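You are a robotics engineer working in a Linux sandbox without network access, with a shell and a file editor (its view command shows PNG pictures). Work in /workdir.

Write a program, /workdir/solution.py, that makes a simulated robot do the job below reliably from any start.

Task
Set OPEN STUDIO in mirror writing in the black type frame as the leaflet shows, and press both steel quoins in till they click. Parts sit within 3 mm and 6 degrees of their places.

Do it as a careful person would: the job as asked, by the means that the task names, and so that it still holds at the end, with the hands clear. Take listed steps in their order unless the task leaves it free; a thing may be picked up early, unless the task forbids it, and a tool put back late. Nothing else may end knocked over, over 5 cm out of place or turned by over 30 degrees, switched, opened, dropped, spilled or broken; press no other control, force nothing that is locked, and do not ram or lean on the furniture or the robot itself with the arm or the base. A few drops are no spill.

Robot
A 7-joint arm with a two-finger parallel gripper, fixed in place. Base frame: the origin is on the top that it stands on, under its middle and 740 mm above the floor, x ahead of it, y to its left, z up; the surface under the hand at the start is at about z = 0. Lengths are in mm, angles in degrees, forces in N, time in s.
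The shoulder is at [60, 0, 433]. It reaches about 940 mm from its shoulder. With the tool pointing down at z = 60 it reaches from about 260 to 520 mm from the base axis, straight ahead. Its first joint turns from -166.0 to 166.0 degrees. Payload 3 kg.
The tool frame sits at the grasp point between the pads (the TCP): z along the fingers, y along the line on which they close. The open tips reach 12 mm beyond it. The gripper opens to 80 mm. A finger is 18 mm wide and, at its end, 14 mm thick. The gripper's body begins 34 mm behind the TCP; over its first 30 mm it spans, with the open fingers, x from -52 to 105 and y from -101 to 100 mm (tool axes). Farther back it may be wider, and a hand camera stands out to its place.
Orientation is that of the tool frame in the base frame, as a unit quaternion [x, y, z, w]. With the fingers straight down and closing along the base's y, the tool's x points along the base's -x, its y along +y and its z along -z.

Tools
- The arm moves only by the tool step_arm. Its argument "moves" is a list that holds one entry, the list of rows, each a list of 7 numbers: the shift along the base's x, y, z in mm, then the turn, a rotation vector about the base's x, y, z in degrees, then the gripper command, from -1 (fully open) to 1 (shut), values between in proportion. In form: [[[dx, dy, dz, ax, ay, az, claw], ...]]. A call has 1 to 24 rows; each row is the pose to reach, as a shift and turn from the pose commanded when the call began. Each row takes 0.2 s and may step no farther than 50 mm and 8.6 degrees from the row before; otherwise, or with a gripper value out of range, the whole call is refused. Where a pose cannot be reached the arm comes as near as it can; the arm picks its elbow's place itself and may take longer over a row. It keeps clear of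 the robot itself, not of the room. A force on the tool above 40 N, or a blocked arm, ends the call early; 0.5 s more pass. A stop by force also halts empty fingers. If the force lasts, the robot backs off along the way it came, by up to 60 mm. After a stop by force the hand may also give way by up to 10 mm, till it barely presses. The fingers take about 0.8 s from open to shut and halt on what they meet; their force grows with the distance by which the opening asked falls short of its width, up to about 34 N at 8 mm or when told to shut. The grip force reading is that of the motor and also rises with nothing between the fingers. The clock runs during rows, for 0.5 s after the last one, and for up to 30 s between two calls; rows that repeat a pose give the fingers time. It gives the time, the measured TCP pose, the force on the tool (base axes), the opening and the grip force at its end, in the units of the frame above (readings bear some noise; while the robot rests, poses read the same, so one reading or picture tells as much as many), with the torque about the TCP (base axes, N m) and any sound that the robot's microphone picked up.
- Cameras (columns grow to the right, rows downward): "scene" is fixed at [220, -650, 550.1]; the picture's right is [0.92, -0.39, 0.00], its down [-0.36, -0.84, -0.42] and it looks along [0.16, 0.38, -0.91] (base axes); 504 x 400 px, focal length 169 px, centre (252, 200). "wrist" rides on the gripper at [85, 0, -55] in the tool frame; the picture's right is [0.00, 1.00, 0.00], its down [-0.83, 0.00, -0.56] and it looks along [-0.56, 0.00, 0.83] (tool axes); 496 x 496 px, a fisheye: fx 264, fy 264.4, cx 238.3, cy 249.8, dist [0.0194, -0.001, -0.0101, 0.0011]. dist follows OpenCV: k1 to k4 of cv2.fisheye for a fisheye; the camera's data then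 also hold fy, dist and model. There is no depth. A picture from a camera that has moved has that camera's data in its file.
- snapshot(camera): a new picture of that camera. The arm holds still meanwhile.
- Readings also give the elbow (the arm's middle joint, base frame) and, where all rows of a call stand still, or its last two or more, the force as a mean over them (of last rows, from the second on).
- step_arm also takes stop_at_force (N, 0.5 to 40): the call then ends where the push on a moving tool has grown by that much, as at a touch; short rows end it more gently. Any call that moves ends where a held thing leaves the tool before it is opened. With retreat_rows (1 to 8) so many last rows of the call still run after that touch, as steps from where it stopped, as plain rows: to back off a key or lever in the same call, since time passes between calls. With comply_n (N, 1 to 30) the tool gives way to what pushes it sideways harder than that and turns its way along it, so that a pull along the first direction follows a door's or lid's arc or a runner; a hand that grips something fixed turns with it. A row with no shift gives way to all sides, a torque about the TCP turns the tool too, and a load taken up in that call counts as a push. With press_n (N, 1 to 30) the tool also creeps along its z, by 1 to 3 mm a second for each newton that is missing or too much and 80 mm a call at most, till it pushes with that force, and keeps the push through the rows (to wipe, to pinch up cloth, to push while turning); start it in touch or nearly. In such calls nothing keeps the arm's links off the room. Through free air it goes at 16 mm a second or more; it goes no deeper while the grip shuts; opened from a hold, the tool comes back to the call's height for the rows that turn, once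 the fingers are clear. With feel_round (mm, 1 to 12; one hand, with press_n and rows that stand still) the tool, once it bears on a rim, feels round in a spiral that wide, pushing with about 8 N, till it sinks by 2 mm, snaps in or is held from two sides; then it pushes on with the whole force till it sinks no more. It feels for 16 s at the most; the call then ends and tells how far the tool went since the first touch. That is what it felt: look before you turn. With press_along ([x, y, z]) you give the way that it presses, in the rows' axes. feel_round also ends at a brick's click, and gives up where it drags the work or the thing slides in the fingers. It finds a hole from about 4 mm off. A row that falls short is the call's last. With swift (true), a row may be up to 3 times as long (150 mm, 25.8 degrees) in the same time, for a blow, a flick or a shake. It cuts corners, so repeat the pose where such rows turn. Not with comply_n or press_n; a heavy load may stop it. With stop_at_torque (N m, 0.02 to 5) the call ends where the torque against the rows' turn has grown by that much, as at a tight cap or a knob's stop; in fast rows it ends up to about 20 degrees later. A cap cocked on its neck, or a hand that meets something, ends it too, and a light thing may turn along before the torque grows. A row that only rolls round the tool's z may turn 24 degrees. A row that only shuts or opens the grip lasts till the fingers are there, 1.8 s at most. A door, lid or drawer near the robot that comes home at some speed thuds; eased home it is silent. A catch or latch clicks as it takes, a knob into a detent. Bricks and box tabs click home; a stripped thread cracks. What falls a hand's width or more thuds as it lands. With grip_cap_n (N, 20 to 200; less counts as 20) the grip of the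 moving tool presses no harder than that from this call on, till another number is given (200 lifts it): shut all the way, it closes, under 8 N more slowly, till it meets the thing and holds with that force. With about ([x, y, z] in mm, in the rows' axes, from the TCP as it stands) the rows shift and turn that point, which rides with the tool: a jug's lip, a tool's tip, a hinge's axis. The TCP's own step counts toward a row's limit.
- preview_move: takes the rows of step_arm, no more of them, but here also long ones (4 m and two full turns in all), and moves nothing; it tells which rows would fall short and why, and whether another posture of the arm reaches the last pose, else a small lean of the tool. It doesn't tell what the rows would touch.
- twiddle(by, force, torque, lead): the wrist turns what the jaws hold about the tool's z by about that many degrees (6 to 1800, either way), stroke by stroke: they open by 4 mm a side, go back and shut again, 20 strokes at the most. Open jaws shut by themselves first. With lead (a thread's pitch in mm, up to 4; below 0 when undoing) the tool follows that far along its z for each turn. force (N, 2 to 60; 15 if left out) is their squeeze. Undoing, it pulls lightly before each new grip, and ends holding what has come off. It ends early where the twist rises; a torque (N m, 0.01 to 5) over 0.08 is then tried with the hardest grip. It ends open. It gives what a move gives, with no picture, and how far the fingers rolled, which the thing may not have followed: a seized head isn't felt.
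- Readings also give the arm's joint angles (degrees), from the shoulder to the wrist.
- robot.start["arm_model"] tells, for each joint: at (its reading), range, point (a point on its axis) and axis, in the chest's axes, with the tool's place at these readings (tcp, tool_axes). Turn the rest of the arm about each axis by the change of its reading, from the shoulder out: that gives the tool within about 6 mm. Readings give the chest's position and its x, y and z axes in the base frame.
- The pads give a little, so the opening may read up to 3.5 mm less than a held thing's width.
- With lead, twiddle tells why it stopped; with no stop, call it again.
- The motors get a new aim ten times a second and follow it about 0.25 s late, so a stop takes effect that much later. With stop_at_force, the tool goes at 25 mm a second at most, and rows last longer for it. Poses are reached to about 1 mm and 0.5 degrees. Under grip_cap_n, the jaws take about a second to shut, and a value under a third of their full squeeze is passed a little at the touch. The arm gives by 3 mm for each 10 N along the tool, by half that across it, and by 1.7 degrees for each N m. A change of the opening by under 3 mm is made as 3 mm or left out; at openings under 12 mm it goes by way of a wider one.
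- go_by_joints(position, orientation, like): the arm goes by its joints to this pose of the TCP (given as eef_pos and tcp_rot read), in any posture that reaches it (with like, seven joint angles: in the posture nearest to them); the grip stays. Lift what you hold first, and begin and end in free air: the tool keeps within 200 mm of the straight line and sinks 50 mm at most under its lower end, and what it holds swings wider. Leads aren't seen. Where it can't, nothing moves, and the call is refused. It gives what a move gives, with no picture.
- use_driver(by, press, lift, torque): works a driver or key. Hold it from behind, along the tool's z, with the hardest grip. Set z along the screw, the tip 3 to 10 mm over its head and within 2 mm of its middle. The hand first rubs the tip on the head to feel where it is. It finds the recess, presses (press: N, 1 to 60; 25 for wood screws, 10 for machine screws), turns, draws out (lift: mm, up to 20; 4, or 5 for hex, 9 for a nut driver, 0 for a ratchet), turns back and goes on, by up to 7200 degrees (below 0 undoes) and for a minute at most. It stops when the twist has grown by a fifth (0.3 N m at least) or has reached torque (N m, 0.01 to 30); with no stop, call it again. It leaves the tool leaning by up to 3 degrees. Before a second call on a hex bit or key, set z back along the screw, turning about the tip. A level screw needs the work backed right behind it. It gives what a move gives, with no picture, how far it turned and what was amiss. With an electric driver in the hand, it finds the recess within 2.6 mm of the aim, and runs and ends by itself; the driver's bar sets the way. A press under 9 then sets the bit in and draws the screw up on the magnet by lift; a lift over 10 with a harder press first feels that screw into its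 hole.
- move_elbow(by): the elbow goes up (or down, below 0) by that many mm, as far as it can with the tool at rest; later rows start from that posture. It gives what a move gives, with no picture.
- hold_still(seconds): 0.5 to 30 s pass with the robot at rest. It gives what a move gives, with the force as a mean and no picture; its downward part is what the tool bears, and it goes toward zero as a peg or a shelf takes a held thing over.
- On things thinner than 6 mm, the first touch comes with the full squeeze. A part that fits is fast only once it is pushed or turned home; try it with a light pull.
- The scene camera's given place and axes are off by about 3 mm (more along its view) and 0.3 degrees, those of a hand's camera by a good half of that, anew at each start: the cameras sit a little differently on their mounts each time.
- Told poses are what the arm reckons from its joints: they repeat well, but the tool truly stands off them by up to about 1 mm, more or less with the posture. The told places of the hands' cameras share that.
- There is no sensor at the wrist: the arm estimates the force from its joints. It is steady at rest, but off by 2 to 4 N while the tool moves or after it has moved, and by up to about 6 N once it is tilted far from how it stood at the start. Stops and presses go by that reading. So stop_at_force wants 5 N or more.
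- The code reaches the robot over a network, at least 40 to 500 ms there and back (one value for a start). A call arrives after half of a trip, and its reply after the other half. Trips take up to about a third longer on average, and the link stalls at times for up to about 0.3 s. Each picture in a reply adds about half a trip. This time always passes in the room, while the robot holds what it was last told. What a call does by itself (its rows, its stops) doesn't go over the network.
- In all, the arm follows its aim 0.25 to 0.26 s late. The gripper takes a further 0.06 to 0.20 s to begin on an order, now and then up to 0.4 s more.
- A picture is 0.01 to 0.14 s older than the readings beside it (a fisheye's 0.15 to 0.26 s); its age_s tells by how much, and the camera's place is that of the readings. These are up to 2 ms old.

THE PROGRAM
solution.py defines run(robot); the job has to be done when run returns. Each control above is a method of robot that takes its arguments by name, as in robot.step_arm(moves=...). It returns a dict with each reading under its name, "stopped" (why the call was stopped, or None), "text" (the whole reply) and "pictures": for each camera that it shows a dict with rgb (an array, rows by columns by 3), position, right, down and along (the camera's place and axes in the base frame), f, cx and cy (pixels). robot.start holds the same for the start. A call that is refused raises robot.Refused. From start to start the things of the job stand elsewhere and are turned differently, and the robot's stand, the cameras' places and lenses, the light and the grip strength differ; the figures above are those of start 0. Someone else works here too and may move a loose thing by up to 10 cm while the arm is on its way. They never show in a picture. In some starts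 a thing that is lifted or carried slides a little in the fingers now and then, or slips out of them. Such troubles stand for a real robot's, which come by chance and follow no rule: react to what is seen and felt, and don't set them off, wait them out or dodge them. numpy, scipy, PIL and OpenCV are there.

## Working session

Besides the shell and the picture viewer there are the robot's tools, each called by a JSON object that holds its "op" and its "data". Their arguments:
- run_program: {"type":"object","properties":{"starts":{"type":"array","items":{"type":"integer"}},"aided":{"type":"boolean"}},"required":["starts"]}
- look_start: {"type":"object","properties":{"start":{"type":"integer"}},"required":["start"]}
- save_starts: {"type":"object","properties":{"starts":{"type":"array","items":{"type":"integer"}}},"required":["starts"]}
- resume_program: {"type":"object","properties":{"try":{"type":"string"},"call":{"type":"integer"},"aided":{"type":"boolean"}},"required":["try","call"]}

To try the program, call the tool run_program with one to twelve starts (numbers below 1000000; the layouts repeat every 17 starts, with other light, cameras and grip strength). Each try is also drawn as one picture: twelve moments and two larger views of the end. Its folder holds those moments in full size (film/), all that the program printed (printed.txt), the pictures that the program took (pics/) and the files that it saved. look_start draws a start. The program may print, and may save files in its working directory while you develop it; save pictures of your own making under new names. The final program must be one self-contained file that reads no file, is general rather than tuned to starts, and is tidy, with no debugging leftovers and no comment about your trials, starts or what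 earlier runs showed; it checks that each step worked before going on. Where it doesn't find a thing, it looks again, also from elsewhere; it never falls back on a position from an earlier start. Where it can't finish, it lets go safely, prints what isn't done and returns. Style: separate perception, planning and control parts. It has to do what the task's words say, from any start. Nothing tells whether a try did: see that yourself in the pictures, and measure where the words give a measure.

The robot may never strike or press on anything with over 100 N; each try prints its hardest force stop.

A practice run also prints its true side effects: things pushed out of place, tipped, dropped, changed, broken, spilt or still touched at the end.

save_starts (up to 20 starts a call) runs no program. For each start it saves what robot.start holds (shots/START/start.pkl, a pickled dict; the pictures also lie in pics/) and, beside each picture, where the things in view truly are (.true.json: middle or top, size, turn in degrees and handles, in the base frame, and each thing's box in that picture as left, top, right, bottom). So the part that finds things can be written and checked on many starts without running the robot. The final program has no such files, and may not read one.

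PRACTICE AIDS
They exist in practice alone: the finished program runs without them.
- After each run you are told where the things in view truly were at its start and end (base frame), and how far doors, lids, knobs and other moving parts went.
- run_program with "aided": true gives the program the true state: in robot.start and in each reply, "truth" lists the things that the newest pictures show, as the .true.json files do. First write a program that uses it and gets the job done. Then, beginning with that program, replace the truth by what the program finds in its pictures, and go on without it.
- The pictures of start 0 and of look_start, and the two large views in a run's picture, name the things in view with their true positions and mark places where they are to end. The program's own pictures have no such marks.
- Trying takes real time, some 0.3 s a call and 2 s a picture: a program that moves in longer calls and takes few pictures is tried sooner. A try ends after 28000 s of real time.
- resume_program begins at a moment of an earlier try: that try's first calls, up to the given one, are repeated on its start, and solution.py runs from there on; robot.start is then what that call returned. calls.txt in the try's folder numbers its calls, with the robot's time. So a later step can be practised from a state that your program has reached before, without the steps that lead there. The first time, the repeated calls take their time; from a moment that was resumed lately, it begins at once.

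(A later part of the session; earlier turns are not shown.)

```bash
cd /workdir && cat src/g_job.py
```

```text
# ======================================================================================
# Control: the job
# ======================================================================================

GUARD = 8.0   # a push that ends a careful move, in N
# Ever firmer presses for a quoin. The last ones go on to the arm's own limit of 40 N.
PRESSES = [dict(step=1.5, stop_at_force=22), dict(step=1.5, stop_at_force=33), dict(step=1.5),
           dict(step=3.5)]
OVERVIEW, SEARCH_HEIGHT = 340.0, 160.0
STEPS_PER_PLACE = 30


class Job:
    def __init__(self, robot):
        self.robot, self.arm = robot, Arm(robot)
        self.places = lay_out()
        self.bench = None
        self.held = self.hold = self.grip = None   # the part in the hand, and how it is held

    # ---- getting about ----

    def travel(self, goal, *then, obstacles=None):
        """Go to a pose by a free route, such that the arm can go on to the poses `then`.
        Gives False, without moving, if there is no such route."""
        arm = self.arm
        obstacles = obstacles or self.bench.obstacles(without=self.held)
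        load = load_boxes(self.held.kind, self.hold) if self.held else Boxes()
        for route in routes(arm.aim, goal, arm.opening, load, obstacles):
            if arm.can_follow([*route, *then]):
                arrived = arm.move(*route, step=25 if self.held else 40)
                self.check_hold()
                if not arrived:
                    self.rise(20)
                    raise Trouble("the arm did not get through")
                arm.raise_elbow()
                return True
        return False

    def visit(self, goals, obstacles=None):
        """Go to the first of some poses that can be reached and take a picture there."""
        known = obstacles or self.bench.obstacles(without=self.held)
        free = (goal for goal in goals if clear(goal, FULL_OPENING, known, ROOMY))
        if any(self.travel(goal, obstacles=known) for goal in islice(free, 6)):
            return self.arm.look()
        return None

    def rise(self, height):
        self.arm.move(raised(self.arm.aim, height), step=15)
        self.check_hold()

    # ---- looking ----

    def survey(self):
        """Find the trays, the leaflet and the frame, calibrate the hand camera, find the parts."""
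        self.rise(max(0.0, OVERVIEW - self.arm.pose[2, 3]))
        self.bench = next(filter(None, map(self.map_bench, filter(None, self.spot_trays()))), None)
        if not self.bench:
            raise Trouble("the trays, the frame or the leaflet were not found")
        self.calibrate()
        for tray, y in product(self.bench.trays, (40, -110)):
            self.search_at(apply(tray, (0, y, 0)), STOCK)
        for _ in range(8):
            if self.bench.missing():
                self.search_at(self.bench.next_spot(), self.bench.missing())

    def spot_trays(self):
        """Tries at finding the trays: with the scene camera, then by looking round with the hand."""
        yield find_trays([View(self.robot.start["pictures"]["scene"])])
        views = []
        for pose in lookouts(self.arm.pose):
            if self.travel(pose, obstacles=STAND.grown(4)):
                views.append(self.arm.look())
                yield find_trays(views)

    def map_bench(self, trays):
        """The trays, the leaflet and the frame as fitted in a view from high above them, or None."""
        middle = between(trays)
        rough = STAND.grown(4) + TABLE + BACKGROUND.at(middle @ make_pose((0, 125, 0)))
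        goals = [tool_pose(apply(middle, (0, y, OVERVIEW)), yaw_of(middle) + 90 + turn)
                 for turn, y in product((0, 30, -30, 60, -60), (0, 40))]
        for first in range(0, len(goals), 2):
            view = self.visit(goals[first:], rough)
            if view:
                fitted = [fit_pose(view, tray_shape, tray, ON_TABLE, reaches=(10, 6, 4, 2.5, 1.5))
                          for tray in trays]
                trays = [fit.pose if fit.support > 0.4 else tray for fit, tray in zip(fitted, trays)]
                leaflet, frame = find_leaflet(view, trays), find_frame(view, middle[:3, 3])
                if min(leaflet.support, frame.support) > 0.5:
                    return Bench(trays, leaflet.pose, frame.pose)
        return None

    def calibrate(self):
        """Look at the frame from four sides to find how the hand camera sits on its mount."""
        arm, bench = self.arm, self.bench
        for heights in ((90, 120, 160), (130, 170)):
            centre, now = bench.frame[:2, 3], twist_of(arm.pose)
            heading = bearing_of(tool_pose((*centre, 0))) - TWIST_MIDDLE
            twists = sorted((-135, -45, 45, 135), key=lambda t: (abs(t - now) > 45, t * np.sign(now)))
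            views = [self.visit([tool_pose((*centre, z), heading - twist) for z in heights])
                     for twist in twists]
            views = [view for view in views if view]
            if len(views) > 1:
                mount, frame, support = calibrate_mount(views, bench.frame)
                if support > 0.5:
                    arm.mount, arm.gain, bench.frame = mount, balance_white(views, frame), frame
                    return
            self.find_frame_again()
        raise Trouble("the hand camera could not be calibrated")

    def find_frame_again(self):
        bench = self.bench
        for height in (240, 300):
            view = self.visit(viewpoints(bench.frame[:3, 3], height, self.arm.pose))
            if view:
                fit = find_frame(view, bench.frame[:3, 3], bench.furniture())
                if fit.support > 0.5:
                    bench.move_frame(fit.pose)
                    return
        raise Trouble("the frame was lost from sight")

    def inspect_frame(self):
        """A picture from where the hand is, to which the frame's pose is refitted."""
        view = self.arm.look(2.5 if self.held else 0)
        if not self.bench.track_frame(view):
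            self.find_frame_again()
            raise Trouble("the frame was not where it had been")
        return view

    def search_at(self, point, kinds, focus=None):
        """Look down on a point for parts of some kinds. Gives the known parts seen there."""
        view = self.visit(viewpoints(point, SEARCH_HEIGHT, self.arm.pose))
        if not view:
            return []
        confirmed = self.bench.review(view, focus)
        self.bench.discover(view, kinds)
        return confirmed

    def look_again(self, part):
        """Look at a part from elsewhere, and forget it if it does not show there."""
        bench = self.bench
        if part in bench.parts:
            confirmed = self.search_at(part.pose[:3, 3], bench.missing(), part)
            if part in bench.parts and part not in confirmed:
                bench.forget(part)

    def find(self, kind):
        """Look for a missing part where it was last seen, then around there, then everywhere."""
        bench = self.bench
        self.arm.set_opening(FULL_OPENING)
        for _ in range(40):
            self.search_at(bench.next_spot(), bench.missing())
            if kind not in bench.missing():
                return
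        raise Missing(f"no {kind} part was found")

    def verify(self, part):
        """See where a part lies now that it has been handled."""
        bench = self.bench
        view = self.inspect_frame() if bench.in_frame(part.pose[:3, 3]) else self.arm.look()
        if part not in bench.review(view, part):
            self.look_again(part)

    # ---- handling parts ----

    def check_hold(self):
        arm, part = self.arm, self.held
        if part and ("left" in (arm.reply["stopped"] or "") or arm.opening < self.grip.width - 5):
            part.pose, self.held = arm.pose @ inverse(self.hold), None
            self.bench.forget(part)
            self.rise(HOVER)
            raise Trouble(f"the {part.kind} part slipped out")

    def approach(self, part, options):
        """Hover over a part, ready for the first grip that `options` gives and the arm can reach,
        and see that the part is still there. Gives that grip, or None if there is none."""
        arm, bench, tried = self.arm, self.bench, None
        for _ in range(4):
            for grip in islice(untried_first(part, options()), 8):
                arm.set_opening(grip.opening)
                if self.travel(grip.above(part.pose, HOVER), grip.at(part.pose)):
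                    break
            else:
                return None
            before = part.pose
            if part not in bench.review(arm.look(), part):
                self.look_again(part)
                raise Trouble(f"the {part.kind} part was not where it had been")
            if distance(before, part.pose) < 6 and (grip is tried or can_take(
                    part.kind, part.pose, grip, bench.obstacles(without=part), SNUG)):
                return grip
            tried = grip
        raise Trouble(f"the {part.kind} part could not be approached")

    def take(self, part, options):
        """Pick a part up. Gives False if none of the grips from `options` can be made."""
        arm, grip = self.arm, self.approach(part, options)
        if not grip:
            return False
        arm.move(grip.above(part.pose, NEAR), step=10)
        if not arm.move(grip.at(part.pose), step=4, stop_at_force=GUARD):
            arm.move(grip.above(part.pose, HOVER), step=10)
            part.failed += (grip.hold,)
            raise Trouble(f"the fingers met something beside the {part.kind} part")
        arm.set_opening(0)
        if not -4 < arm.opening - grip.width < (grip.opening - grip.width - 4 if grip.skew else 1.5):
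            arm.set_opening(grip.opening)
            arm.move(grip.above(part.pose, HOVER), step=10)
            self.bench.forget(part)
            raise Trouble(f"the grip on the {part.kind} part failed")
        error = (inverse(grip.at(part.pose)) @ arm.pose)[:3, 3]
        self.held, self.grip, self.hold = part, grip, grip.hold @ make_pose(error * (1, 0, 1))
        arm.move(grip.above(part.pose, 1), grip.above(part.pose, CARRY), step=8)
        self.check_hold()
        return True

    def let_go(self):
        """Open the fingers, rise, and see where the part has come to lie."""
        arm, part = self.arm, self.held
        pose, self.held = arm.pose @ inverse(self.hold), None
        part.pose = make_pose((*pose[:2, 3], self.bench.floor(pose[:3, 3])), yaw_of(pose))
        arm.set_opening(self.grip.width + RELEASE)
        self.rise(HOVER)
        self.verify(part)

    def put_aside(self, place=None):
        """Put the held part down on a tray, so that it can be taken afresh for a place."""
        arm = self.arm
        poses = resting_poses(self.bench, self.held, self.hold, self.grip.width, place, arm.pose)
        for pose in islice(poses, 6):
            if self.travel(raised(pose @ self.hold, CARRY), pose @ self.hold):
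                self.lower(raised(pose @ self.hold, -0.3))
                self.let_go()
                return
        raise Trouble(f"there is no room to put the {self.held.kind} part down")

    def lower(self, pose):
        came = self.arm.move(pose, step=3, stop_at_force=GUARD)
        self.check_hold()
        return came

    def hover_over(self, place):
        """Carry the held part over its place and see how it sits in the fingers. Gives the way
        on which to set it down, or None if the hand has no room."""
        arm, bench, part = self.arm, self.bench, self.held

        def landing(hold, spares):
            return find_landing(bench, bench.obstacles(without=part), place, hold,
                                usable_setbacks(bench, part, place), spares)

        holds = sorted(holds_at_place(part.kind, self.hold),
                       key=lambda hold: effort(arm.pose, bench.frame @ place.home @ hold))
        for spare, hold in product((PLANNED, TIGHT), holds):
            way = landing(hold, [spare])
            if way and self.travel(raised(way[0], CARRY - NEAR), way[-1]):
                self.hold, part.pose = hold, arm.pose @ inverse(hold)
                fit = fit_held(self.inspect_frame(), part.kind, part.pose, self.grip.closing)
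                self.hold = inverse(fit.pose) @ arm.pose
                return landing(self.hold, (PLANNED, SNUG, TIGHT))
        return None

    def land(self, place):
        """Set the held part down in the frame. Gives False if the hand has no room for that."""
        arm, poses = self.arm, self.hover_over(place)
        if not poses:
            return False
        arm.move(poses[0], step=10)
        for before, pose in zip(poses, poses[1:]):
            if pose[2, 3] > before[2, 3] - 0.5:
                arm.move(pose, step=0.7, stop_at_force=6)
            elif not (self.lower(pose) or arm.clicked) and arm.pose[2, 3] > poses[-1][2, 3] + 3:
                self.rise(poses[0][2, 3] - arm.pose[2, 3])
                place.bumps += 1
                if place.bumps % 2 == 0:
                    return False
                raise Trouble(f"the {self.held.kind} part met something in the frame")
        self.let_go()
        return True

    def push_home(self, part, place):
        """Push a part to its place with the shut fingers. Gives False if they have no room."""
        arm = self.arm
        arm.set_opening(0)
        ways = pushes(self.bench, part, place, misplacement(self.bench, part, place)[0])
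        for start, end in sorted(ways, key=lambda way: effort(arm.pose, way[0]) + lean_cost(way[0])):
            if self.travel(raised(start, NEAR), start, end):
                break
        else:
            return False
        place.pushed += 1
        if arm.move(start, step=4, stop_at_force=GUARD):
            back, begun = unit((start - end)[:3, 3]), arm.pose
            if distance(start, end) < 8 or arm.move(make_pose(3 * back) @ end, step=3,
                                                    stop_at_force=GUARD):
                arm.move(end, step=0.7, stop_at_force=6)
            part.pose = make_pose(-back * max(0.0, distance(begun, arm.pose) - 2)) @ part.pose
            arm.move(make_pose(2 * back) @ arm.aim)
        self.rise(HOVER)
        self.verify(part)
        return True

    def press_in(self, part, place):
        """Press a quoin down with the shut fingers, harder each time, until it clicks."""
        arm = self.arm
        arm.set_opening(0)
        for top in presses(self.bench, part, arm.pose):
            if self.travel(raised(top, NEAR), raised(top, -10)):
                break
        else:
            raise Trouble("there is no room to press the quoin")
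        arm.move(raised(top, 4), step=4, stop_at_force=GUARD)
        for press in PRESSES:
            if not arm.clicked:
                arm.move(raised(top, -24), **press)
                arm.move(raised(top, 4), step=4)
        self.rise(HOVER)
        self.verify(part)
        if not arm.clicked:
            place.steps += STEPS_PER_PLACE // 3
            raise Trouble("the quoin did not click")

    # ---- the sequence ----

    def advance(self, place):
        """Take the next step toward filling a place."""
        bench = self.bench
        if self.held:
            if self.held.kind != place.kind:
                self.put_aside()
            elif self.grip.closing != setting_axis(place.kind) or not self.land(place):
                self.held.failed += (self.grip.hold,)
                self.put_aside(place)
            return
        part = part_for(bench, place, self.places)
        if part is None:
            self.find(place.kind)
        elif place.kind == QUOIN and is_home(bench, part, place):
            self.press_in(part, place)
        elif not (lined_up(bench, part, place) and self.push_home(part, place)):
            place.pushed = 0
            if self.take(part, lambda: direct_grips(bench, part, place, self.arm.pose)):
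                return
            if not self.take(part, lambda: fetching_grips(bench, part)):
                self.look_again(part)
                raise Trouble(f"the {part.kind} part cannot be reached")
            self.put_aside(place)

    def open_places(self):
        return [place for place in self.places if not is_done(self.bench, place)]

    def set_forme(self):
        """Fill the places in their order, and look the whole frame over at the end."""
        for _ in range(3):
            while self.open_places():
                place = self.open_places()[0]
                place.steps, self.arm.clicked = place.steps + 1, False
                try:
                    self.advance(place)
                except Missing:
                    raise
                except Trouble as trouble:
                    place.trouble = trouble
                place.locked |= self.arm.clicked
                seat(self.bench, place)
                if place.steps > STEPS_PER_PLACE and not is_done(self.bench, place):
                    raise Trouble(f"the {place.kind} part could not be set: {place.trouble}")
            self.arm.set_opening(FULL_OPENING)
            self.search_at(self.bench.frame[:3, 3], [])
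            if not self.open_places():
                return

    def withdraw(self):
        """Put down what the hand still holds and lift it clear."""
        if self.held:
            try:
                self.put_aside()
            except Trouble:
                if self.held:
                    self.lower(raised(self.arm.aim, -self.arm.aim[2, 3]))
                    self.arm.set_opening(self.grip.width + RELEASE)
                    self.held = None
        self.rise(max(0.0, SEARCH_HEIGHT - self.arm.pose[2, 3]))


def run(robot):
    job = Job(robot)
    try:
        job.survey()
        job.set_forme()
    except (Trouble, robot.Refused) as trouble:
        print(f"Stopped: {trouble}.")
    job.withdraw()
    undone = job.open_places() if job.bench else job.places
    print("Not done: " + ", ".join(place.kind for place in undone) if undone else
          "OPEN STUDIO is set and both quoins have clicked.")
```

```bash
cd /workdir && cat src/a_geometry.py src/c_bench.py
```

```text
"""Set OPEN STUDIO in mirror writing in the type frame and lock it with two quoins.

Lengths are in mm, angles in degrees, poses are 4 x 4 matrices. A part's own axes stand on
the middle of its underside: x to the right of the upright letter, y to its head, z up.
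The frame's axes lie the same way, with the quoin side at -y.
"""
from collections import Counter
from dataclasses import dataclass
from functools import cache
from itertools import islice, product

import cv2
import numpy as np
from scipy.spatial.transform import Rotation


# ======================================================================================
# Geometry
# ======================================================================================

def make_pose(position=(0, 0, 0), yaw=0.0):
    """An upright pose."""
    c, s = np.cos(np.radians(yaw)), np.sin(np.radians(yaw))
    pose = np.eye(4)
    pose[:2, :2] = [[c, -s], [s, c]]
    pose[:3, 3] = position
    return pose


def turned(rotvec, position=(0, 0, 0)):
    """The pose with this rotation vector and position."""
    pose = np.eye(4)
    pose[:3, :3] = Rotation.from_rotvec(rotvec, degrees=True).as_matrix()
    pose[:3, 3] = position
    return pose


def inverse(pose):
    return np.linalg.inv(pose)


def apply(pose, points):
    return np.asarray(points, float) @ pose[:3, :3].T + pose[:3, 3]


def raised(pose, by):
    return make_pose((0, 0, by)) @ pose


def yaw_of(pose):
    return np.degrees(np.arctan2(pose[1, 0], pose[0, 0]))


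def wrap(angle, period=360.0):
    return (angle + period / 2) % period - period / 2


def rotvec_of(matrix):
    return Rotation.from_matrix(matrix[..., :3, :3]).as_rotvec(degrees=True)


def distance(a, b):
    """The level distance between two poses."""
    return float(np.hypot(*(a[:2, 3] - b[:2, 3])))


def unit(vectors):
    return vectors / np.maximum(np.linalg.norm(vectors, axis=-1, keepdims=True), 1e-12)


def ramp(values, low, high):
    return np.clip((values - low) / (high - low), 0, 1)


class Boxes:
    """A set of oriented boxes."""

    def __init__(self, centre=(), axes=(), half=()):
        self.centre = np.reshape(centre, (-1, 3)).astype(float)
        self.axes = np.reshape(axes, (-1, 3, 3)).astype(float)
        self.half = np.reshape(half, (-1, 3)).astype(float)

    @classmethod
    def spanning(cls, *spans):
        """Boxes from (x0, x1, y0, y1, z0, z1) spans."""
        spans = np.reshape(spans, (-1, 3, 2))
        return cls(spans.mean(2), [np.eye(3)] * len(spans), np.ptp(spans, axis=2) / 2)

    def __add__(self, other):
        return Boxes(np.vstack([self.centre, other.centre]),
                     np.vstack([self.axes, other.axes]), np.vstack([self.half, other.half]))

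    def at(self, poses):
        """These boxes moved to one pose, or a copy of them at each of several poses."""
        poses = np.reshape(poses, (-1, 1, 4, 4))
        centre = (poses[..., :3, :3] @ self.centre[..., None])[..., 0] + poses[..., :3, 3]
        return Boxes(centre, poses[..., :3, :3] @ self.axes, np.tile(self.half, (len(poses), 1)))

    def grown(self, margin):
        return Boxes(self.centre, self.axes, np.maximum(self.half + margin, 0.01))

    def overlaps(self, other):
        """For each box, whether it overlaps any of the other boxes (separating axes)."""
        spans = [np.einsum("nij,nj->ni", abs(b.axes), b.half) for b in (self, other)]
        offset = other.centre[None] - self.centre[:, None]
        i, j = np.nonzero((abs(offset) < spans[0][:, None] + spans[1][None]).all(2))
        a, b = self.axes[i].transpose(0, 2, 1), other.axes[j].transpose(0, 2, 1)
        tests = np.concatenate([a, b, np.cross(a[:, :, None], b[:, None]).reshape(-1, 9, 3)], 1)
        extent = (abs(tests @ self.axes[i]) @ self.half[i, :, None]
                  + abs(tests @ other.axes[j]) @ other.half[j, :, None])
        apart = (abs(tests @ offset[i, j, :, None]) > extent + 1e-6).any((1, 2))
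        hit = np.zeros(len(self.centre), bool)
        hit[i[~apart]] = True
        return hit

    def hide(self, eye, points):
        """For each point, whether a box lies between the eye and it."""
        hidden = np.zeros(len(points), bool)
        for centre, axes, half in zip(self.centre, self.axes, self.half):
            start, way = (eye - centre) @ axes, (points - eye) @ axes
            way[abs(way) < 1e-9] = 1e-9
            ends = (-half - start) / way, (half - start) / way
            enter, leave = np.minimum(*ends).max(1), np.maximum(*ends).min(1)
            hidden |= (enter < leave) & (enter < 1) & (leave > 0)
        return hidden


# ======================================================================================
# The things of the job
# ======================================================================================

BLOCK_DEPTH, BODY_HEIGHT, TYPE_HEIGHT = 42.0, 20.0, 23.0

# Width of each type block and the outline of its raised face (clockwise; holes the other way).
TYPE = {
    "leaf": (22.5, ["0,18 2.5,16.7 5.2,13.4 7.5,8.6 8.6,3.6 8.7,0 8.6,-3.6 7.5,-8.6 5.2,-13.4 "
                    "2.5,-16.7 0,-18 -2.5,-16.7 -5.2,-13.4 -7.5,-8.6 -8.6,-3.6 -8.7,0 -8.6,3.6 "
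                    "-7.5,8.6 -5.2,13.4 -2.5,16.7"]),
    "O": (32.0, ["0,19 4.6,18.6 8.8,17.5 12.2,15.2 14.2,11.7 14.5,7 14.5,-7 14.2,-11.7 "
                 "12.2,-15.2 8.8,-17.5 4.6,-18.6 0,-19 -4.6,-18.6 -8.8,-17.5 -12.2,-15.2 "
                 "-14.2,-11.7 -14.5,-7 -14.5,7 -14.2,11.7 -12.2,15.2 -8.8,17.5 -4.6,18.6",
                 "-2.2,11.3 -2.75,9 -2.75,-9 -2.2,-11.3 0,-12.1 2.2,-11.3 2.75,-9 2.75,9 "
                 "2.2,11.3 0,12.1"]),
    "P": (26.1, ["11.6,19 11.6,-19 2.2,-19 2.2,-4 -3,-4 -6.9,-3.1 -9.7,-0.8 -11.2,2.9 -11.6,8.1 "
                 "-11,12.8 -9.2,16.3 -6.3,18.2 -2.5,19",
                 "2.2,11.9 -0.2,11.9 -1.6,10.6 -1.7,7.7 -1.4,4.5 -0.1,3.2 2.2,3.1"]),
    "E": (21.0, ["-8.4,19 9,19 9,-19 -9,-19 -9,-11.5 0.1,-11.5 0.1,-2.9 -8.1,-2.9 -8.1,4.2 "
                 "0.1,4.2 0.1,11.5 -8.4,11.5"]),
    "N": (34.1, ["-15.5,19 -3.4,19 -3,2.5 2.5,19 15.5,19 15.5,-19 3.2,-19 3.1,-1.9 -3.2,-19 "
                 "-15.5,-19"]),
    "S": (27.5, ["-11.9,8 -11.4,12.2 -9.8,15.6 -6.7,17.8 -2.7,18.8 2,19 6.8,18 10.1,15.8 "
                 "11.9,12.4 12.3,8.3 10.7,4.4 7.5,1.3 2.6,-2.1 -0.9,-5.1 -2.3,-7.8 -2.2,-10.5 "
                 "0,-12.1 2.2,-11.2 2.5,-7.9 2.4,-4.8 12.3,-4.8 12.3,-10.3 11,-14.5 8.3,-17.2 "
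                 "4.2,-18.6 -1,-19 -5.7,-18.4 -9.4,-16.4 -11.5,-12.6 -12.3,-7.3 -11.6,-3.9 "
                 "-9.1,-0.3 -4.3,3.5 -0.2,6.4 2.3,9 2.5,11.2 0.3,12.2 -1.6,11 -2,8"]),
    "T": (24.0, ["-10.5,19 10.5,19 10.5,11.6 4.8,11.6 4.8,-19 -4.8,-19 -4.8,11.6 -10.5,11.6"]),
    "U": (29.0, ["-12.9,19 -2.6,19 -2.6,-9.3 -2.1,-11.3 0,-12.1 2.1,-11.3 2.6,-9.3 2.6,19 "
                 "12.9,19 12.9,-8.6 12.3,-12.7 10,-16.3 5.9,-18.4 0,-19 -5.9,-18.4 -10,-16.3 "
                 "-12.3,-12.7 -12.9,-8.6"]),
    "D": (30.5, ["13.7,19 13.7,-19 -3,-19 -7.7,-18.2 -11.4,-16.1 -13.5,-12.2 -13.7,-6.7 "
                 "-13.7,6.7 -13.5,12.2 -11.4,16.1 -7.7,18.2 -3,19",
                 "2.5,12.2 -0.8,12.1 -2.2,11.3 -2.5,9.1 -2.5,-9.1 -2.2,-11.3 -0.8,-12.1 "
                 "2.5,-12.2"]),
    "I": (14.0, ["-3.9,19 3.9,19 3.9,-19 -3.9,-19"]),
}
NARROW, WIDE, QUOIN = "narrow spacer", "wide spacer", "quoin"
SPACERS = (NARROW, WIDE)
SIZE = {kind: np.array([width, BLOCK_DEPTH, TYPE_HEIGHT]) for kind, (width, _) in TYPE.items()}
SIZE.update({NARROW: np.array([157.8, 11.6, 16]), WIDE: np.array([157.8, 15.7, 16]),
             QUOIN: np.array([45.6, 23.7, 18])})
REVERSIBLE = {"leaf", "O", "I", NARROW, WIDE, QUOIN}   # the same after half a turn
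NEARLY_REVERSIBLE = {"N": 0.1, "S": 0.05}               # and how little a picture tells then

# The leaflet's two lines, each from right to left, and the spacer that follows each.
LINES = [(["leaf", "O", "P", "E", "N", "leaf"], NARROW), (["S", "T", "U", "D", "I", "O"], WIDE)]
STOCK = Counter([kind for letters, spacer in LINES for kind in (*letters, spacer)] + [QUOIN] * 2)

FRAME_OUTER, FRAME_INNER = np.array([93.0, 81.7]), np.array([80.0, 68.75])   # half sizes
RAIL_TOP, BED = 17.0, 3.0
LABEL = (-30.3, 30.3, -80.1, -71.7)
QUOIN_X, QUOIN_CORE = 38.8, 3.1
RIBS = Boxes.spanning(*[(x - 0.8, x + 0.8, -68.75, -50.5, 0, 9.5) for x in (-63.2, -14.4, 14.4, 63.2)])
TRAY_HALF, TRAY_FLOOR, TRAY_RIM = np.array([125.0, 123.0]), 5.3, 12.0

# The leaflet stands on its lower edge, which is its x axis, and leans back along y.
LEAFLET_SLOPE, LEAFLET_HALF, LEAFLET_LENGTH = 60.0, 211.0, 308.0
LEAFLET_PRINTS = [[(-135.5, 93.2), (-57.5, 79.2), (-71.9, 16.6), (-151.1, 30.8)],
                  [(59.4, 85.5), (137.7, 85.5), (137.7, 17.0), (59.6, 17.0)]]

SHOULDER = np.array([60.0, 0.0, 433.0])
FINGER_TIP, FINGER_HALF, FINGER_THICKNESS, FULL_OPENING = 12.0, 9.0, 14.0, 80.0
CAMERA_OFFSET = np.array([85.0, 0.0, -55.0])
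PALM = Boxes.spanning((-20, 20, -102, 102, -135, -34), (-44, 44, -44, 44, -250, -85),
                      (-52, 0, -20, 20, -105, -39))
CAMERA_BODY = Boxes.spanning((66, 108, -17, 17, -100, -46), (20, 70, -10, 10, -120, -72))
STAND = Boxes.spanning((-195, 148, -131, 214, 70, 100), (-90, 135, -95, 95, 100, 500),
                       (-200, -120, 130, 210, 100, 1200), (-125, 125, -125, 125, 0, 70))


def finger_boxes(opening):
    """Both fingers in the tool's axes."""
    spans = []
    for side in (-1, 1):
        for half, inner, outer, back, front in ((FINGER_HALF, 0, FINGER_THICKNESS, -6, FINGER_TIP),
                                                (10, 5, 20, -14, -6), (10.5, 8, 27, -34, -14)):
            spans.append((-half, half, side * (opening / 2 + inner), side * (opening / 2 + outer),
                          back, front))
    return Boxes.spanning(*spans)


def solid(kind):
    """The box around a part, in its own axes."""
    x, y, z = SIZE[kind]
    return Boxes.spanning((-x / 2, x / 2, -y / 2, y / 2, 0, z))


def walls(outer, inner, floor, top):
    """The floor and the four walls of a flat case."""
    (a, b), (c, d) = outer, inner
    return Boxes.spanning((-a, a, -b, b, 0, floor), (-a, -c, -b, b, 0, top), (c, a, -b, b, 0, top),
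                          (-a, a, -b, -d, 0, top), (-a, a, d, b, 0, top))


FRAME_WALLS = walls(FRAME_OUTER, FRAME_INNER, BED, RAIL_TOP)
FRAME_BODY = FRAME_WALLS + RIBS
TRAY_BODY = walls(TRAY_HALF, TRAY_HALF - 4, TRAY_FLOOR, TRAY_RIM)
LEAFLET_FACE = turned((LEAFLET_SLOPE, 0, 0))
TABLE = Boxes.spanning((-2000, 2000, -2000, 2000, -100, 0))
# The leaflet, and the strips beside it where odds and ends may lie.
BACKGROUND = (Boxes.spanning((-LEAFLET_HALF, LEAFLET_HALF, 0, LEAFLET_LENGTH, -20, 0)).at(LEAFLET_FACE)
              + Boxes.spanning((-700, -LEAFLET_HALF - 60, 40, 300, 0, 80),
                               (LEAFLET_HALF + 60, 700, 40, 300, 0, 80)))


# ======================================================================================
# Perception: what is known about the bench
# ======================================================================================

@dataclass(eq=False)
class Part:
    kind: str
    pose: np.ndarray
    quality: float = 1.0
    seated: bool = False   # at its place, where only a clear shift counts
    failed: tuple = ()     # holds in which it could not be taken or set down

    def body(self):
        return solid(self.kind).at(self.pose)


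class Bench:
    """Where the trays, the leaflet, the frame and the loose parts were last seen. `looks` counts
    for each of some `spots` how often it was in view; the fewer, the more it is worth a look."""

    def __init__(self, trays, leaflet, frame):
        self.trays, self.leaflet, self.frame = trays, leaflet, frame
        self.parts, self.last_seen = [], {}
        grid = product(range(-480, 481, 40), range(-280, 121, 40), [TYPE_HEIGHT])
        spots = apply(between(trays), list(grid))
        self.spots = spots[~STAND.grown(10).hide(np.array([0, 0, 3000]), spots)]
        off_tray = [abs(apply(inverse(tray), self.spots)[:, :2]).max(1) for tray in trays]
        self.looks = np.min(off_tray, 0) / 300

    def in_frame(self, point):
        return (abs(apply(inverse(self.frame), point)[:2]) < FRAME_INNER).all()

    def floor(self, point):
        """The height of the surface under a point."""
        if self.in_frame(point):
            return BED
        on_tray = any((abs(apply(inverse(t), point)[:2]) < TRAY_HALF).all() for t in self.trays)
        return TRAY_FLOOR if on_tray else 0.0

    def bodies(self, without=None):
        return sum((part.body() for part in self.parts if part is not without), Boxes())

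    def furniture(self):
        return STAND + BACKGROUND.at(self.leaflet)

    def obstacles(self, without=None):
        return (STAND.grown(4) + BACKGROUND.at(self.leaflet) + TABLE + TRAY_BODY.at(self.trays)
                + FRAME_BODY.at(self.frame) + self.bodies(without))

    def missing(self):
        return list(STOCK - Counter(part.kind for part in self.parts))

    def move_frame(self, pose):
        """Take a new pose of the frame; what lies in it goes along."""
        for part in self.parts:
            if self.in_frame(part.pose[:3, 3]):
                part.pose = pose @ inverse(self.frame) @ part.pose
        self.frame = pose

    def track_frame(self, view):
        """Refit the frame in a close view. Gives False if the view shows that it is not there."""
        hiders = self.furniture() + self.bodies()
        fit = fit_pose(view, frame_shape, self.frame, ON_TABLE, hiders)
        if fit.support > 0.5:
            self.move_frame(fit.pose)
        return max(fit.support, fit.agreeing) > 0.5 or fit.seen < 0.25

    def judge(self, view, kind, guess, hiders, span):
        """A part fitted near a guess, and that fit."""
        fit = fit_part(view, kind, guess, hiders, span)
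        pose = make_pose((*fit.pose[:2, 3], guess[2, 3]), yaw_of(fit.pose))
        return Part(kind, pose, fit.support * likeness(view, kind, fit.pose, hiders)), fit

    def review(self, view, focus=None):
        """Refit the part in focus and those that are close and well in view; look for those
        that are gone. Gives the parts that were where they had been."""
        confirmed, lost = [], []
        fixed = self.furniture() + FRAME_BODY.at(self.frame).grown(-1)
        for part in self.parts:
            slant = distance(part.pose, view.pose) / (view.eye[2] - TYPE_HEIGHT)
            if slant > 1.3 and part is not focus:
                continue
            hiders = fixed + self.bodies(without=part).grown(-1.5)
            seen = edges_in_view(view, part_shape(part.kind), part.pose, hiders)[1]
            if seen < (0.4 if part is focus else 0.6):
                continue
            found, fit = self.judge(view, part.kind, part.pose, hiders, (4, 4, 0))
            if found.quality > 0.35 or (part is focus and fit.support > 0.65):
                if not part.seated or distance(found.pose, part.pose) > 4.5:
                    part.pose, part.seated = found.pose, False
                part.quality = max(found.quality, part.quality)
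                confirmed.append(part)
            elif fit.support < 0.65 and seen > 0.6:
                lost.append(part)
        for part in lost:
            self.forget(part)
        if lost:
            self.discover(view, self.missing())
        return confirmed

    def forget(self, part):
        """Drop a part that is not where it was; unless that is old news, search from there on."""
        self.parts.remove(part)
        if part.kind not in self.last_seen or distance(self.last_seen[part.kind], part.pose) > 20:
            away = np.hypot(*(self.spots - part.pose[:3, 3])[:, :2].T)
            self.looks = np.where(away < 150, away / 150 - 1, self.looks)
        self.last_seen[part.kind] = part.pose

    def next_spot(self):
        """The spot that is most worth a look."""
        index = np.argmin(self.looks)
        self.looks[index] += 1
        return self.spots[index]

    def discover(self, view, kinds):
        """Look for parts of these kinds all over a view; better finds replace worse ones."""
        finds, hiders = [], self.furniture()
        self.looks += np.all([view.shows(self.spots + (x, y, 0), hiders)
                              for x, y in product((-30, 30), repeat=2)], 0) & (
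            np.hypot(*(self.spots - view.eye)[:, :2].T) < view.eye[2])
        for kind, top in guess_parts(view, kinds, hiders):
            point = top[:3, 3]
            for _ in range(2):
                floor = self.floor(point)
                point = view.eye + (top[:3, 3] - view.eye) * (
                    (floor + min(SIZE[kind][2], 21.5) - view.eye[2]) / (top[2, 3] - view.eye[2]))
            for flip in (0, 180) if kind in NEARLY_REVERSIBLE else (0,):
                guess = make_pose((*point[:2], floor), yaw_of(top) + flip)
                span = (24, 7, 0) if kind in SPACERS else (4, 4, 0)
                part, fit = self.judge(view, kind, guess, hiders, span)
                if kind in NEARLY_REVERSIBLE:   # in doubt, it lies the way it did, or the tray does
                    turn = yaw_of(part.pose) - yaw_of(self.last_seen.get(kind, self.trays[0]))
                    part.quality += NEARLY_REVERSIBLE[kind] * (abs(wrap(turn)) < 90)
                if part.quality > 0.55 and fit.seen > 0.8:
                    finds.append(part)
        known, self.parts = self.parts, []
        for part in sorted(known + finds, key=lambda part: -part.quality):
            core = part.body().grown(-2.5)
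            others = self.bodies() + FRAME_WALLS.at(self.frame)
            if part.kind in self.missing() and not core.overlaps(others).any():
                self.parts.append(part)
```

```bash
cd /workdir && cat src/d_planning.py src/e_planning.py
```

```text
# ======================================================================================
# Planning: reach and routes
# ======================================================================================

WRIST_BACK, WRIST_OFFSET = 207.0, 88.0   # from the TCP back to the wrist, and sideways to its joint
ARM_SPAN = (208.0, 708.0)                # from the shoulder to that joint
UPPER_ARM, FOREARM, FOREARM_CRANK = 326.6, 392.8, 12.1
LEAST_BEND = -30.0                       # between the forearm and the tool
TWIST_MIDDLE, TWIST_RANGE = -45.0, 170.0   # the last joint, helped by the elbow near its ends
# Room to spare: a plan has some, so that it outlasts a closer look; a guarded move needs less.
ROOMY, PLANNED, SNUG, TIGHT = 7.0, 1.2, 0.0, -1.5


def tool_pose(position, heading=0.0, lean=0.0):
    """Fingers down. At heading 0 they close along y, with the camera at -x; a lean turns the
    hand about the line of closing, camera side down."""
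    return make_pose(position, heading) @ turned((0, -lean, 0)) @ np.diag([-1.0, 1, -1, 1])


def wrist_of(poses):
    return poses[..., :3, 3] - WRIST_BACK * poses[..., :3, 2] - SHOULDER


def bearing_of(poses):
    wrist = wrist_of(poses)
    return np.degrees(np.arctan2(wrist[..., 1], wrist[..., 0]))


def twist_of(poses):
    """About how far the last joint stands from the middle of its range."""
    heading = np.degrees(np.arctan2(-poses[..., 0, 1], poses[..., 1, 1]))
    return wrap(bearing_of(poses) - heading - TWIST_MIDDLE)


def in_reach(poses, spare=0.0):
    """Whether the arm reaches each pose, with `spare` mm and twice as many degrees to spare.
    With nothing to spare, the wrist may have to turn over."""
    wrist, along = wrist_of(poses), poses[..., :3, 2]
    level = unit(wrist * (1, 1, 0))
    ahead = np.sum(level * along, -1)
    joint = wrist - WRIST_OFFSET * unit(level - along * ahead[..., None])
    span = np.linalg.norm(joint, axis=-1)
    cosine = (span ** 2 + FOREARM ** 2 - UPPER_ARM ** 2) / (2 * span * FOREARM)
    bend = np.degrees(np.arcsin(joint[..., 2] / span) - np.arccos(np.clip(cosine, -1, 1))
                      - np.arctan2(along[..., 2], ahead)) - FOREARM_CRANK
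    return ((span > ARM_SPAN[0] + spare) & (span < ARM_SPAN[1] - spare)
            & (abs(twist_of(poses)) < TWIST_RANGE - 2 * spare) & ((bend > LEAST_BEND) | (spare <= 0)))


def strain(pose):
    """A cost for a last joint that is near an end of its range."""
    return 10 * max(0.0, abs(twist_of(pose)) - 145)


def effort(start, end):
    """A cost for going from one pose to another."""
    return (np.linalg.norm(end[:3, 3] - start[:3, 3]) + abs(twist_of(end) - twist_of(start))
            + strain(end))


def glide(start, end, step, turn=7.5):
    """Evenly spaced poses on the straight way to `end`, turning within the last joint's range."""
    swing = wrap(bearing_of(end) - bearing_of(start)) - (twist_of(end) - twist_of(start))
    tip = rotvec_of(inverse(make_pose(yaw=swing) @ start) @ end)
    shift = end[:3, 3] - start[:3, 3]
    count = int(max(np.linalg.norm(shift) / step, (abs(swing) + np.linalg.norm(tip)) / turn)) + 1
    shares = np.arange(1, count + 1)[:, None] / count
    poses = np.tile(np.eye(4), (count, 1, 1))
    poses[:, :3, 3] = start[:3, 3] + shares * shift
    poses[:, :3, :3] = (Rotation.from_rotvec(shares * (0, 0, swing), degrees=True).as_matrix()
                        @ start[:3, :3]
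                        @ Rotation.from_rotvec(shares * tip, degrees=True).as_matrix())
    return poses


@cache
def hand_boxes(opening, spare):
    return (PALM + CAMERA_BODY).grown(2 + spare) + finger_boxes(opening).grown(0.4 + spare / 2)


def clear(poses, opening, obstacles, spare, load=Boxes()):
    """Whether the arm reaches all these poses with hand and load (in the tool's axes) touching
    nothing, with that much room to spare."""
    poses = np.reshape(poses, (-1, 4, 4))
    return in_reach(poses, spare).all() and fits(poses, hand_boxes(opening, spare) + load, obstacles)


def fits(poses, body, obstacles):
    return not body.at(poses).overlaps(obstacles).any()


def routes(start, end, opening, load, obstacles):
    """Free routes as lists of corners, the best first: straight if that will do, else stepping
    aside or up at either end. The long leg keeps a wider berth than those steps."""
    close, wide = hand_boxes(opening, TIGHT - 1) + load, hand_boxes(opening, ROOMY) + load.grown(3)
    slack = next((slack for slack in (10, 25, 50) if in_reach(start, 5 - slack)), 100)

    def free(a, b, body):
        poses = glide(a, b, 10, 5)
        return in_reach(poses, -slack).all() and fits(poses, body, obstacles)

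    if free(start, end, close if effort(start, end) < 25 else wide):
        yield [end]
    asides = [np.zeros(2)] + [reach * make_pose(yaw=yaw)[:2, 0]
                              for reach in (30, 80, 160) for yaw in range(0, 360, 45)]
    for climb in (0, 25, 80, 160):
        level = max(start[2, 3], end[2, 3]) + climb
        firsts, lasts = ([step for step in (make_pose((*aside, level - pose[2, 3])) @ pose
                                            for aside in asides)
                          if in_reach(step) and fits(step, wide, obstacles)
                          and free(pose, step, close)]
                         for pose in (start, end))
        pairs = sorted(product(firsts, lasts), key=lambda pair: distance(start, pair[0])
                       + distance(*pair) + distance(pair[1], end))
        for first, last in pairs:
            if free(first, last, wide):
                yield [first, last, end]
                break


def lookouts(current):
    """High tool poses round the robot from which the hand camera looks outward, the nearest first."""
    bearings = sorted(range(-100, 101, 40), key=lambda bearing: abs(bearing - 0.7 * bearing_of(current)))
    return [tool_pose(apply(make_pose(SHOULDER, bearing), (440, 0, -30)), bearing)
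            for bearing in bearings]


def viewpoints(point, height, current):
    """Tool poses from which the hand camera looks down on a point, the best first."""
    poses = [tool_pose((point[0] + x, point[1] + y, height), heading)
             for x, y, heading in product(*[(0, -60, 60, -130, 130)] * 2, range(0, 360, 30))]
    around = np.array([(point[0] + x, point[1] + y, 10) for x, y in product((-25, 25), repeat=2)])

    def cost(pose):
        middle = apply(pose, CAMERA_OFFSET - (0.3 * height, 0, 0))
        hidden = STAND.hide(apply(pose, CAMERA_OFFSET), around).sum()
        return 3 * np.hypot(*(middle - point)[:2]) + 250 * hidden + effort(current, pose) / 2

    return sorted((pose for pose in poses if in_reach(pose)), key=cost)


# ======================================================================================
# Planning: places, grips, landings and pushes
# ======================================================================================

HOVER, CARRY, NEAR = 45.0, 38.0, 29.0   # heights over the work: to look, to carry, to slow down
RELEASE = 6.0                           # how far the fingers open to let go


@dataclass(eq=False)
class Place:
    """Where a part belongs, in the frame's axes. It is let go one of `setbacks` behind that,
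    where the fingers have room, and one of `drops` above the bed. The last block of a line has `play`
    between its neighbour and the rail. The other fields record the work done there."""
    kind: str
    home: np.ndarray
    setbacks: tuple
    drops: tuple = (0,)
    play: float = 0.0
    steps: int = 0
    pushed: int = 0
    bumps: int = 0
    locked: bool = False
    trouble: object = None


def lay_out():
    """All places in the leaflet's order, each line packed to the right and to the far rail."""
    places, y = [], FRAME_INNER[1]
    for letters, spacer in LINES:
        x = FRAME_INNER[0]
        for kind in letters:
            home = make_pose((x - SIZE[kind][0] / 2, y - BLOCK_DEPTH / 2, BED))
            places.append(Place(kind, home, (19, 25, 31, 36) if spacer == NARROW else (19, 21, 23)))
            x -= SIZE[kind][0]
        places[-1].play = x + FRAME_INNER[0]
        places[-1].setbacks += (46, 52, 58) if spacer == NARROW else ()
        y -= BLOCK_DEPTH + SIZE[spacer][1]
        home = make_pose((0, y + SIZE[spacer][1] / 2, BED))
        places.append(Place(spacer, home, (24, 32, 40, 48)) if spacer == NARROW else
                      Place(spacer, home, (2.5,), drops=(12.6, 14, 16)))
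    middle = (y - FRAME_INNER[1]) / 2
    return places + [Place(QUOIN, make_pose((x, middle, BED)), (0.7,)) for x in (QUOIN_X, -QUOIN_X)]


def misplacement(bench, part, place):
    """How far a part lies from a place, along the frame's axes, and by how much it is turned."""
    error = inverse(bench.frame @ place.home) @ part.pose
    return error[:3, 3], wrap(yaw_of(error), 180 if part.kind in REVERSIBLE else 360)


def is_home(bench, part, place):
    """Whether a part lies at a place. Until it has been pushed twice, it must lie very near."""
    (x, y, z), turn = misplacement(bench, part, place)
    slack = 4.0 if place.kind == QUOIN else (1.0, 1.5, 2.6)[min(place.pushed, 2)]
    return (part.kind == place.kind and abs(x + place.play / 2) < 3 and -slack < y < 4
            and abs(z) < 3 and abs(turn) < 4)


def is_done(bench, place):
    return (any(is_home(bench, part, place) for part in bench.parts)
            and (place.locked or place.kind != QUOIN))


def seat(bench, place):
    """Take the part that lies at a finished place to lie just so."""
    for part in bench.parts:
        if is_done(bench, place) and is_home(bench, part, place):
            flip = 180 * round(yaw_of(inverse(bench.frame) @ part.pose) / 180)
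            part.pose = bench.frame @ place.home @ make_pose((-place.play / 2, 0, 0), flip)
            part.seated = True


def lined_up(bench, part, place):
    """Whether a part lies behind its place so that a push may bring it there."""
    (x, y, z), turn = misplacement(bench, part, place)
    return (place.kind != QUOIN and place.pushed < 3 and abs(z) < 2 and abs(turn) < 8
            and -max(place.setbacks) - 6 < y < 4 and -3 < x + place.play / 2 < 4)


def part_for(bench, place, places):
    """The part to go on with for a place: one that is in the frame, else from the left first."""
    spare = [part for part in bench.parts if part.kind == place.kind
             and not any(is_home(bench, part, other) for other in places if other is not place)]
    return min(spare, default=None, key=lambda part: (not bench.in_frame(part.pose[:3, 3]),
                                                      distance(part.pose, bench.trays[0])))


@dataclass
class Grip:
    """`hold` is the tool's pose in the part's axes, `closing` the axis that the fingers close
    along. Closing from `opening` draws the part by `drag` along the tool's y and turns it by
    `skew`. A leaning hand comes and goes straight from above or, if `slanting`, along its axis."""
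    hold: np.ndarray
    closing: int
    width: float
    opening: float
    drag: float
    skew: float
    slanting: bool
    cost: float

    def at(self, pose):
        return pose @ make_pose(yaw=self.skew) @ self.hold @ make_pose((0, self.drag, 0))

    def above(self, pose, height):
        at = self.at(pose)
        return make_pose(height * at[:3, 2] / at[2, 2]) @ at if self.slanting else raised(at, height)


def fingertip_pose(point, heading, lean):
    """The tool's pose with the fingertips over a point and their lowest edge at its height."""
    tilt = np.radians(abs(lean))
    pose = tool_pose(point, heading, lean)
    pose[:3, 3] += (*(-6 * pose[:2, 2]), FINGER_TIP * np.cos(tilt) + FINGER_HALF * np.sin(tilt))
    return pose


def setting_axis(kind):
    """The axis across which a part is held in the frame, where the fingers have room."""
    return 0 if kind == QUOIN else 1


@cache
def grips(kind, for_setting):
    """Ways to take a part, the plainest first. For setting it, the hand is upright and the
    fingers close where the frame has room for them."""
    size = SIZE[kind]
    heights = {3.5: 0, 8: 80, 12: 400} if kind in TYPE else {3.5: 0, 8: 80}
    if for_setting:
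        axes, leans, skews = [setting_axis(kind)], (0, -15, 15, -30, 30), [0]
        heights = {WIDE: {11: 0}, QUOIN: {8: 0}}.get(kind, heights)
        shifts = (-3.5, 3.5) if kind == "I" else (0,)
    else:
        axes = [axis for axis in (0, 1) if size[axis] < 60]
        leans, skews = (0, -15, 15, -30, -38, -44, -49), (0, -18, 18, -32, 32, -42, 42)
        shifts = (0, -30, 30) if kind in SPACERS else (0,)
    found = []
    for axis, side, lean, height, shift, skew, drag, play in product(
            axes, (0, 180), leans, heights, shifts, skews, (0, -6, 6, -12, 12), (7, 3)):
        slant = np.radians(abs(skew))
        span = size[axis] / np.cos(slant) + 2 * FINGER_HALF * np.tan(slant)
        on_faces = span * np.sin(slant) + 2 * FINGER_HALF * np.cos(slant) < size[1 - axis]
        opening = span + 2 * (abs(drag) + play)
        if opening <= FULL_OPENING and (not skew or on_faces and not drag):
            hold = fingertip_pose((shift, 0, height), side + 90 * (1 - axis), lean)
            cost = ((25 if for_setting else 8) * abs(lean) + heights[height] + 5 * abs(shift) + 25 * abs(drag)
                    + 25 * abs(skew) - 50 * play)
            found += [Grip(hold, axis, size[axis], opening, drag, skew, slanting, cost + slanting)
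                      for slanting in {False, lean != 0}]
    return sorted(found, key=lambda grip: grip.cost)


def column(pose, height):
    """Poses on the way straight up from a pose."""
    return np.array([raised(pose, z) for z in np.linspace(0, height, 4)])


def load_boxes(kind, hold):
    """A held part in the tool's axes, just clear of the surface that it stands on."""
    return solid(kind).at(inverse(hold) @ make_pose((0, 0, 0.8)))


def can_take(kind, pose, grip, obstacles, spare):
    way = np.array([grip.above(pose, height) for height in np.linspace(0, HOVER, 7)])
    return (clear(way, grip.opening, obstacles, spare)
            and clear(way, grip.width, obstacles, min(spare, SNUG), load_boxes(kind, grip.hold)))


def landing_way(place, setback, drop):
    """The way down to the bed, as x and z from the place. A block comes down beside its
    neighbour and slides up to it. The last of a line does so above the rail and then sinks
    into the middle of its gap; from far behind, it slides up to the rail instead."""
    top = NEAR
    if place.kind not in TYPE:
        return [(0, top), (0, drop)]
    if not place.play:
        return [(-4, top), (-4, 1), (0.3, 1), (0, 0)]
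    middle = -place.play / 2
    if setback > BLOCK_DEPTH:
        return [(2, top), (2, 1), (-place.play - 0.3, 1), (middle - 0.3, 0)]
    return [(-4, top), (-4, 16), (0.3, 16), (middle, 16), (middle, 0)]


def pushes(bench, part, place, shift):
    """Pairs of tool poses at which the shut fingers begin and end the push of a part that lies
    at `shift` from its place; those with the most room, or none."""
    obstacles, goal = bench.obstacles(without=part), bench.frame @ place.home
    tips = RAIL_TOP - BED + 1.5 if part.kind in TYPE else 8
    ways = [[goal @ fingertip_pose((shift[0], y - SIZE[part.kind][1] / 2 - behind, tips), heading, lean)
             for y in (shift[1] - 2, 0.5)]
            for behind, headings, leans in ((FINGER_HALF, (90, 270), [0]),
                                            (FINGER_THICKNESS, (0, 180), (0, -15, 15, -30, 30)))
            for heading, lean in product(headings, leans)]
    for spare in (PLANNED, SNUG, TIGHT):
        free = [(start, end) for start, end in ways if clear(column(start, NEAR), 0, obstacles, spare)
                and clear(make_pose(-2.5 * goal[:3, 1]) @ end, 0, obstacles, min(spare, SNUG))]
        if free:
            break
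    return free


def usable_setbacks(bench, part, place):
    """The setbacks from which a part can be pushed on to its place; after a bump, the next
    one comes first."""
    usable = [setback for setback in place.setbacks if place.kind == QUOIN
              or pushes(bench, part, place, (-place.play / 2, -setback))]
    return list(np.roll(usable, -place.bumps))


def find_landing(bench, obstacles, place, hold, setbacks, spares):
    """Tool poses that set down a part held so, as near its place as the hand has room, or None."""
    closing, centred = setting_axis(place.kind), hold.copy()
    centred[closing, 3] = 0   # the pads centre a part; a seen offset is the arm's own error
    for drop, spare, setback in product(place.drops, spares, setbacks):
        way = [bench.frame @ place.home @ make_pose((x, -setback, z))
               for x, z in landing_way(place, setback, drop)]
        if clear(column(way[-1] @ centred, CARRY - drop), SIZE[place.kind][closing] + RELEASE,
                 obstacles, spare):
            return [pose @ hold for pose in way]
    return None


def holds_at_place(kind, hold):
    """The same hold with the part's axes either way round, where that makes no difference."""
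    return [make_pose(yaw=yaw) @ hold for yaw in ((0, 180) if kind in REVERSIBLE else (0,))]


def landing_grips(bench, part, place):
    """The grips with which a part can be set down for a place, each with its tool poses there."""
    obstacles, setbacks = bench.obstacles(without=part), usable_setbacks(bench, part, place)
    candidates = grips(part.kind, for_setting=True)
    holds = {grip.hold.tobytes(): grip.hold for grip in candidates}
    for spare in (PLANNED, SNUG):
        landings = {key: [way[-1] for either in holds_at_place(part.kind, hold) if
                          (way := find_landing(bench, obstacles, place, either, setbacks, [spare]))]
                    for key, hold in holds.items()}
        if any(landings.values()):
            break
    return [(grip, poses) for grip in candidates if (poses := landings[grip.hold.tobytes()])]


def setting_grips(kind, pose, landings, obstacles, current, spare):
    """Those of the landing grips that take a part at `pose`, the best first."""
    def cost(option):
        grip, poses = option
        at = grip.at(pose)
        return grip.cost + effort(current, at) / 3 + min(effort(at, landing) for landing in poses)

    return (grip for grip, _ in sorted(landings, key=cost)
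            if can_take(kind, pose, grip, obstacles, spare))


def direct_grips(bench, part, place, current):
    """Grips that take a part where it lies and can set it at its place, the best first."""
    return setting_grips(part.kind, part.pose, landing_grips(bench, part, place),
                         bench.obstacles(without=part), current, PLANNED)


def fetching_grips(bench, part):
    """Any grips that take a part, the plainest first."""
    obstacles = bench.obstacles(without=part)
    ranked = sorted(grips(part.kind, for_setting=False),
                    key=lambda grip: grip.cost + strain(grip.at(part.pose)))
    return (grip for spare, grip in product((PLANNED, SNUG, TIGHT), ranked)
            if can_take(part.kind, part.pose, grip, obstacles, spare))


def untried_first(part, options):
    """Grips in their order, but those last that have already failed on this part."""
    def failures(grip):
        return sum(np.array_equal(grip.hold, hold) for hold in part.failed)

    return sorted(islice(options, 30), key=failures) if part.failed else options


def free_spots(bench, kind, obstacles, step, margin):
    """Poses on the trays, `step` apart, at which a part has a margin all round."""
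    spots = range(-90, 91, step)
    poses = np.array([tray @ make_pose((x, y, TRAY_FLOOR), yaw)
                      for tray, x, y, yaw in product(bench.trays, spots, spots, range(0, 360, 30))])
    room = solid(kind).at(make_pose((0, 0, 1))).grown((margin, margin, 0))
    return poses[~room.at(poses).overlaps(obstacles)]


def resting_poses(bench, part, hold, width, place, current):
    """Free poses on the trays to put a held part down at, the nearest first. With a place, first
    come those from which it can well be set there."""
    obstacles = bench.obstacles(without=part)
    landings = [option for option in landing_grips(bench, part, place)
                if not option[0].drag] if place else []
    demands = [(30, 10, ROOMY), (30, 10, 2 * PLANNED), (15, 5, 2 * PLANNED)] if landings else []
    for step, margin, spare in demands + [(30, 10, None), (15, 3, None)]:
        spots = free_spots(bench, part.kind, obstacles, step, margin)
        for pose in sorted(spots, key=lambda pose: effort(current, pose @ hold)):
            if clear(column(pose @ hold, CARRY), width + RELEASE, obstacles, PLANNED) and (
                    spare is None
                    or any(setting_grips(part.kind, pose, landings, obstacles, current, spare))):
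                yield pose


def presses(bench, part, current):
    """Tool poses at which the shut fingers touch the middle of a quoin's top, the best first."""
    tops = [part.pose @ fingertip_pose((0, 0, SIZE[QUOIN][2]), heading, lean)
            for heading, lean in product(range(0, 360, 45), (0, -10, 10))]
    tops.sort(key=lambda top: effort(current, top) + lean_cost(top))
    obstacles = bench.obstacles(without=part)
    return (top for spare, top in product((PLANNED, TIGHT), tops)
            if clear(column(raised(top, -1), NEAR), 0, obstacles, spare))


def lean_cost(pose):
    return 1500 * np.hypot(*pose[:2, 2])
```

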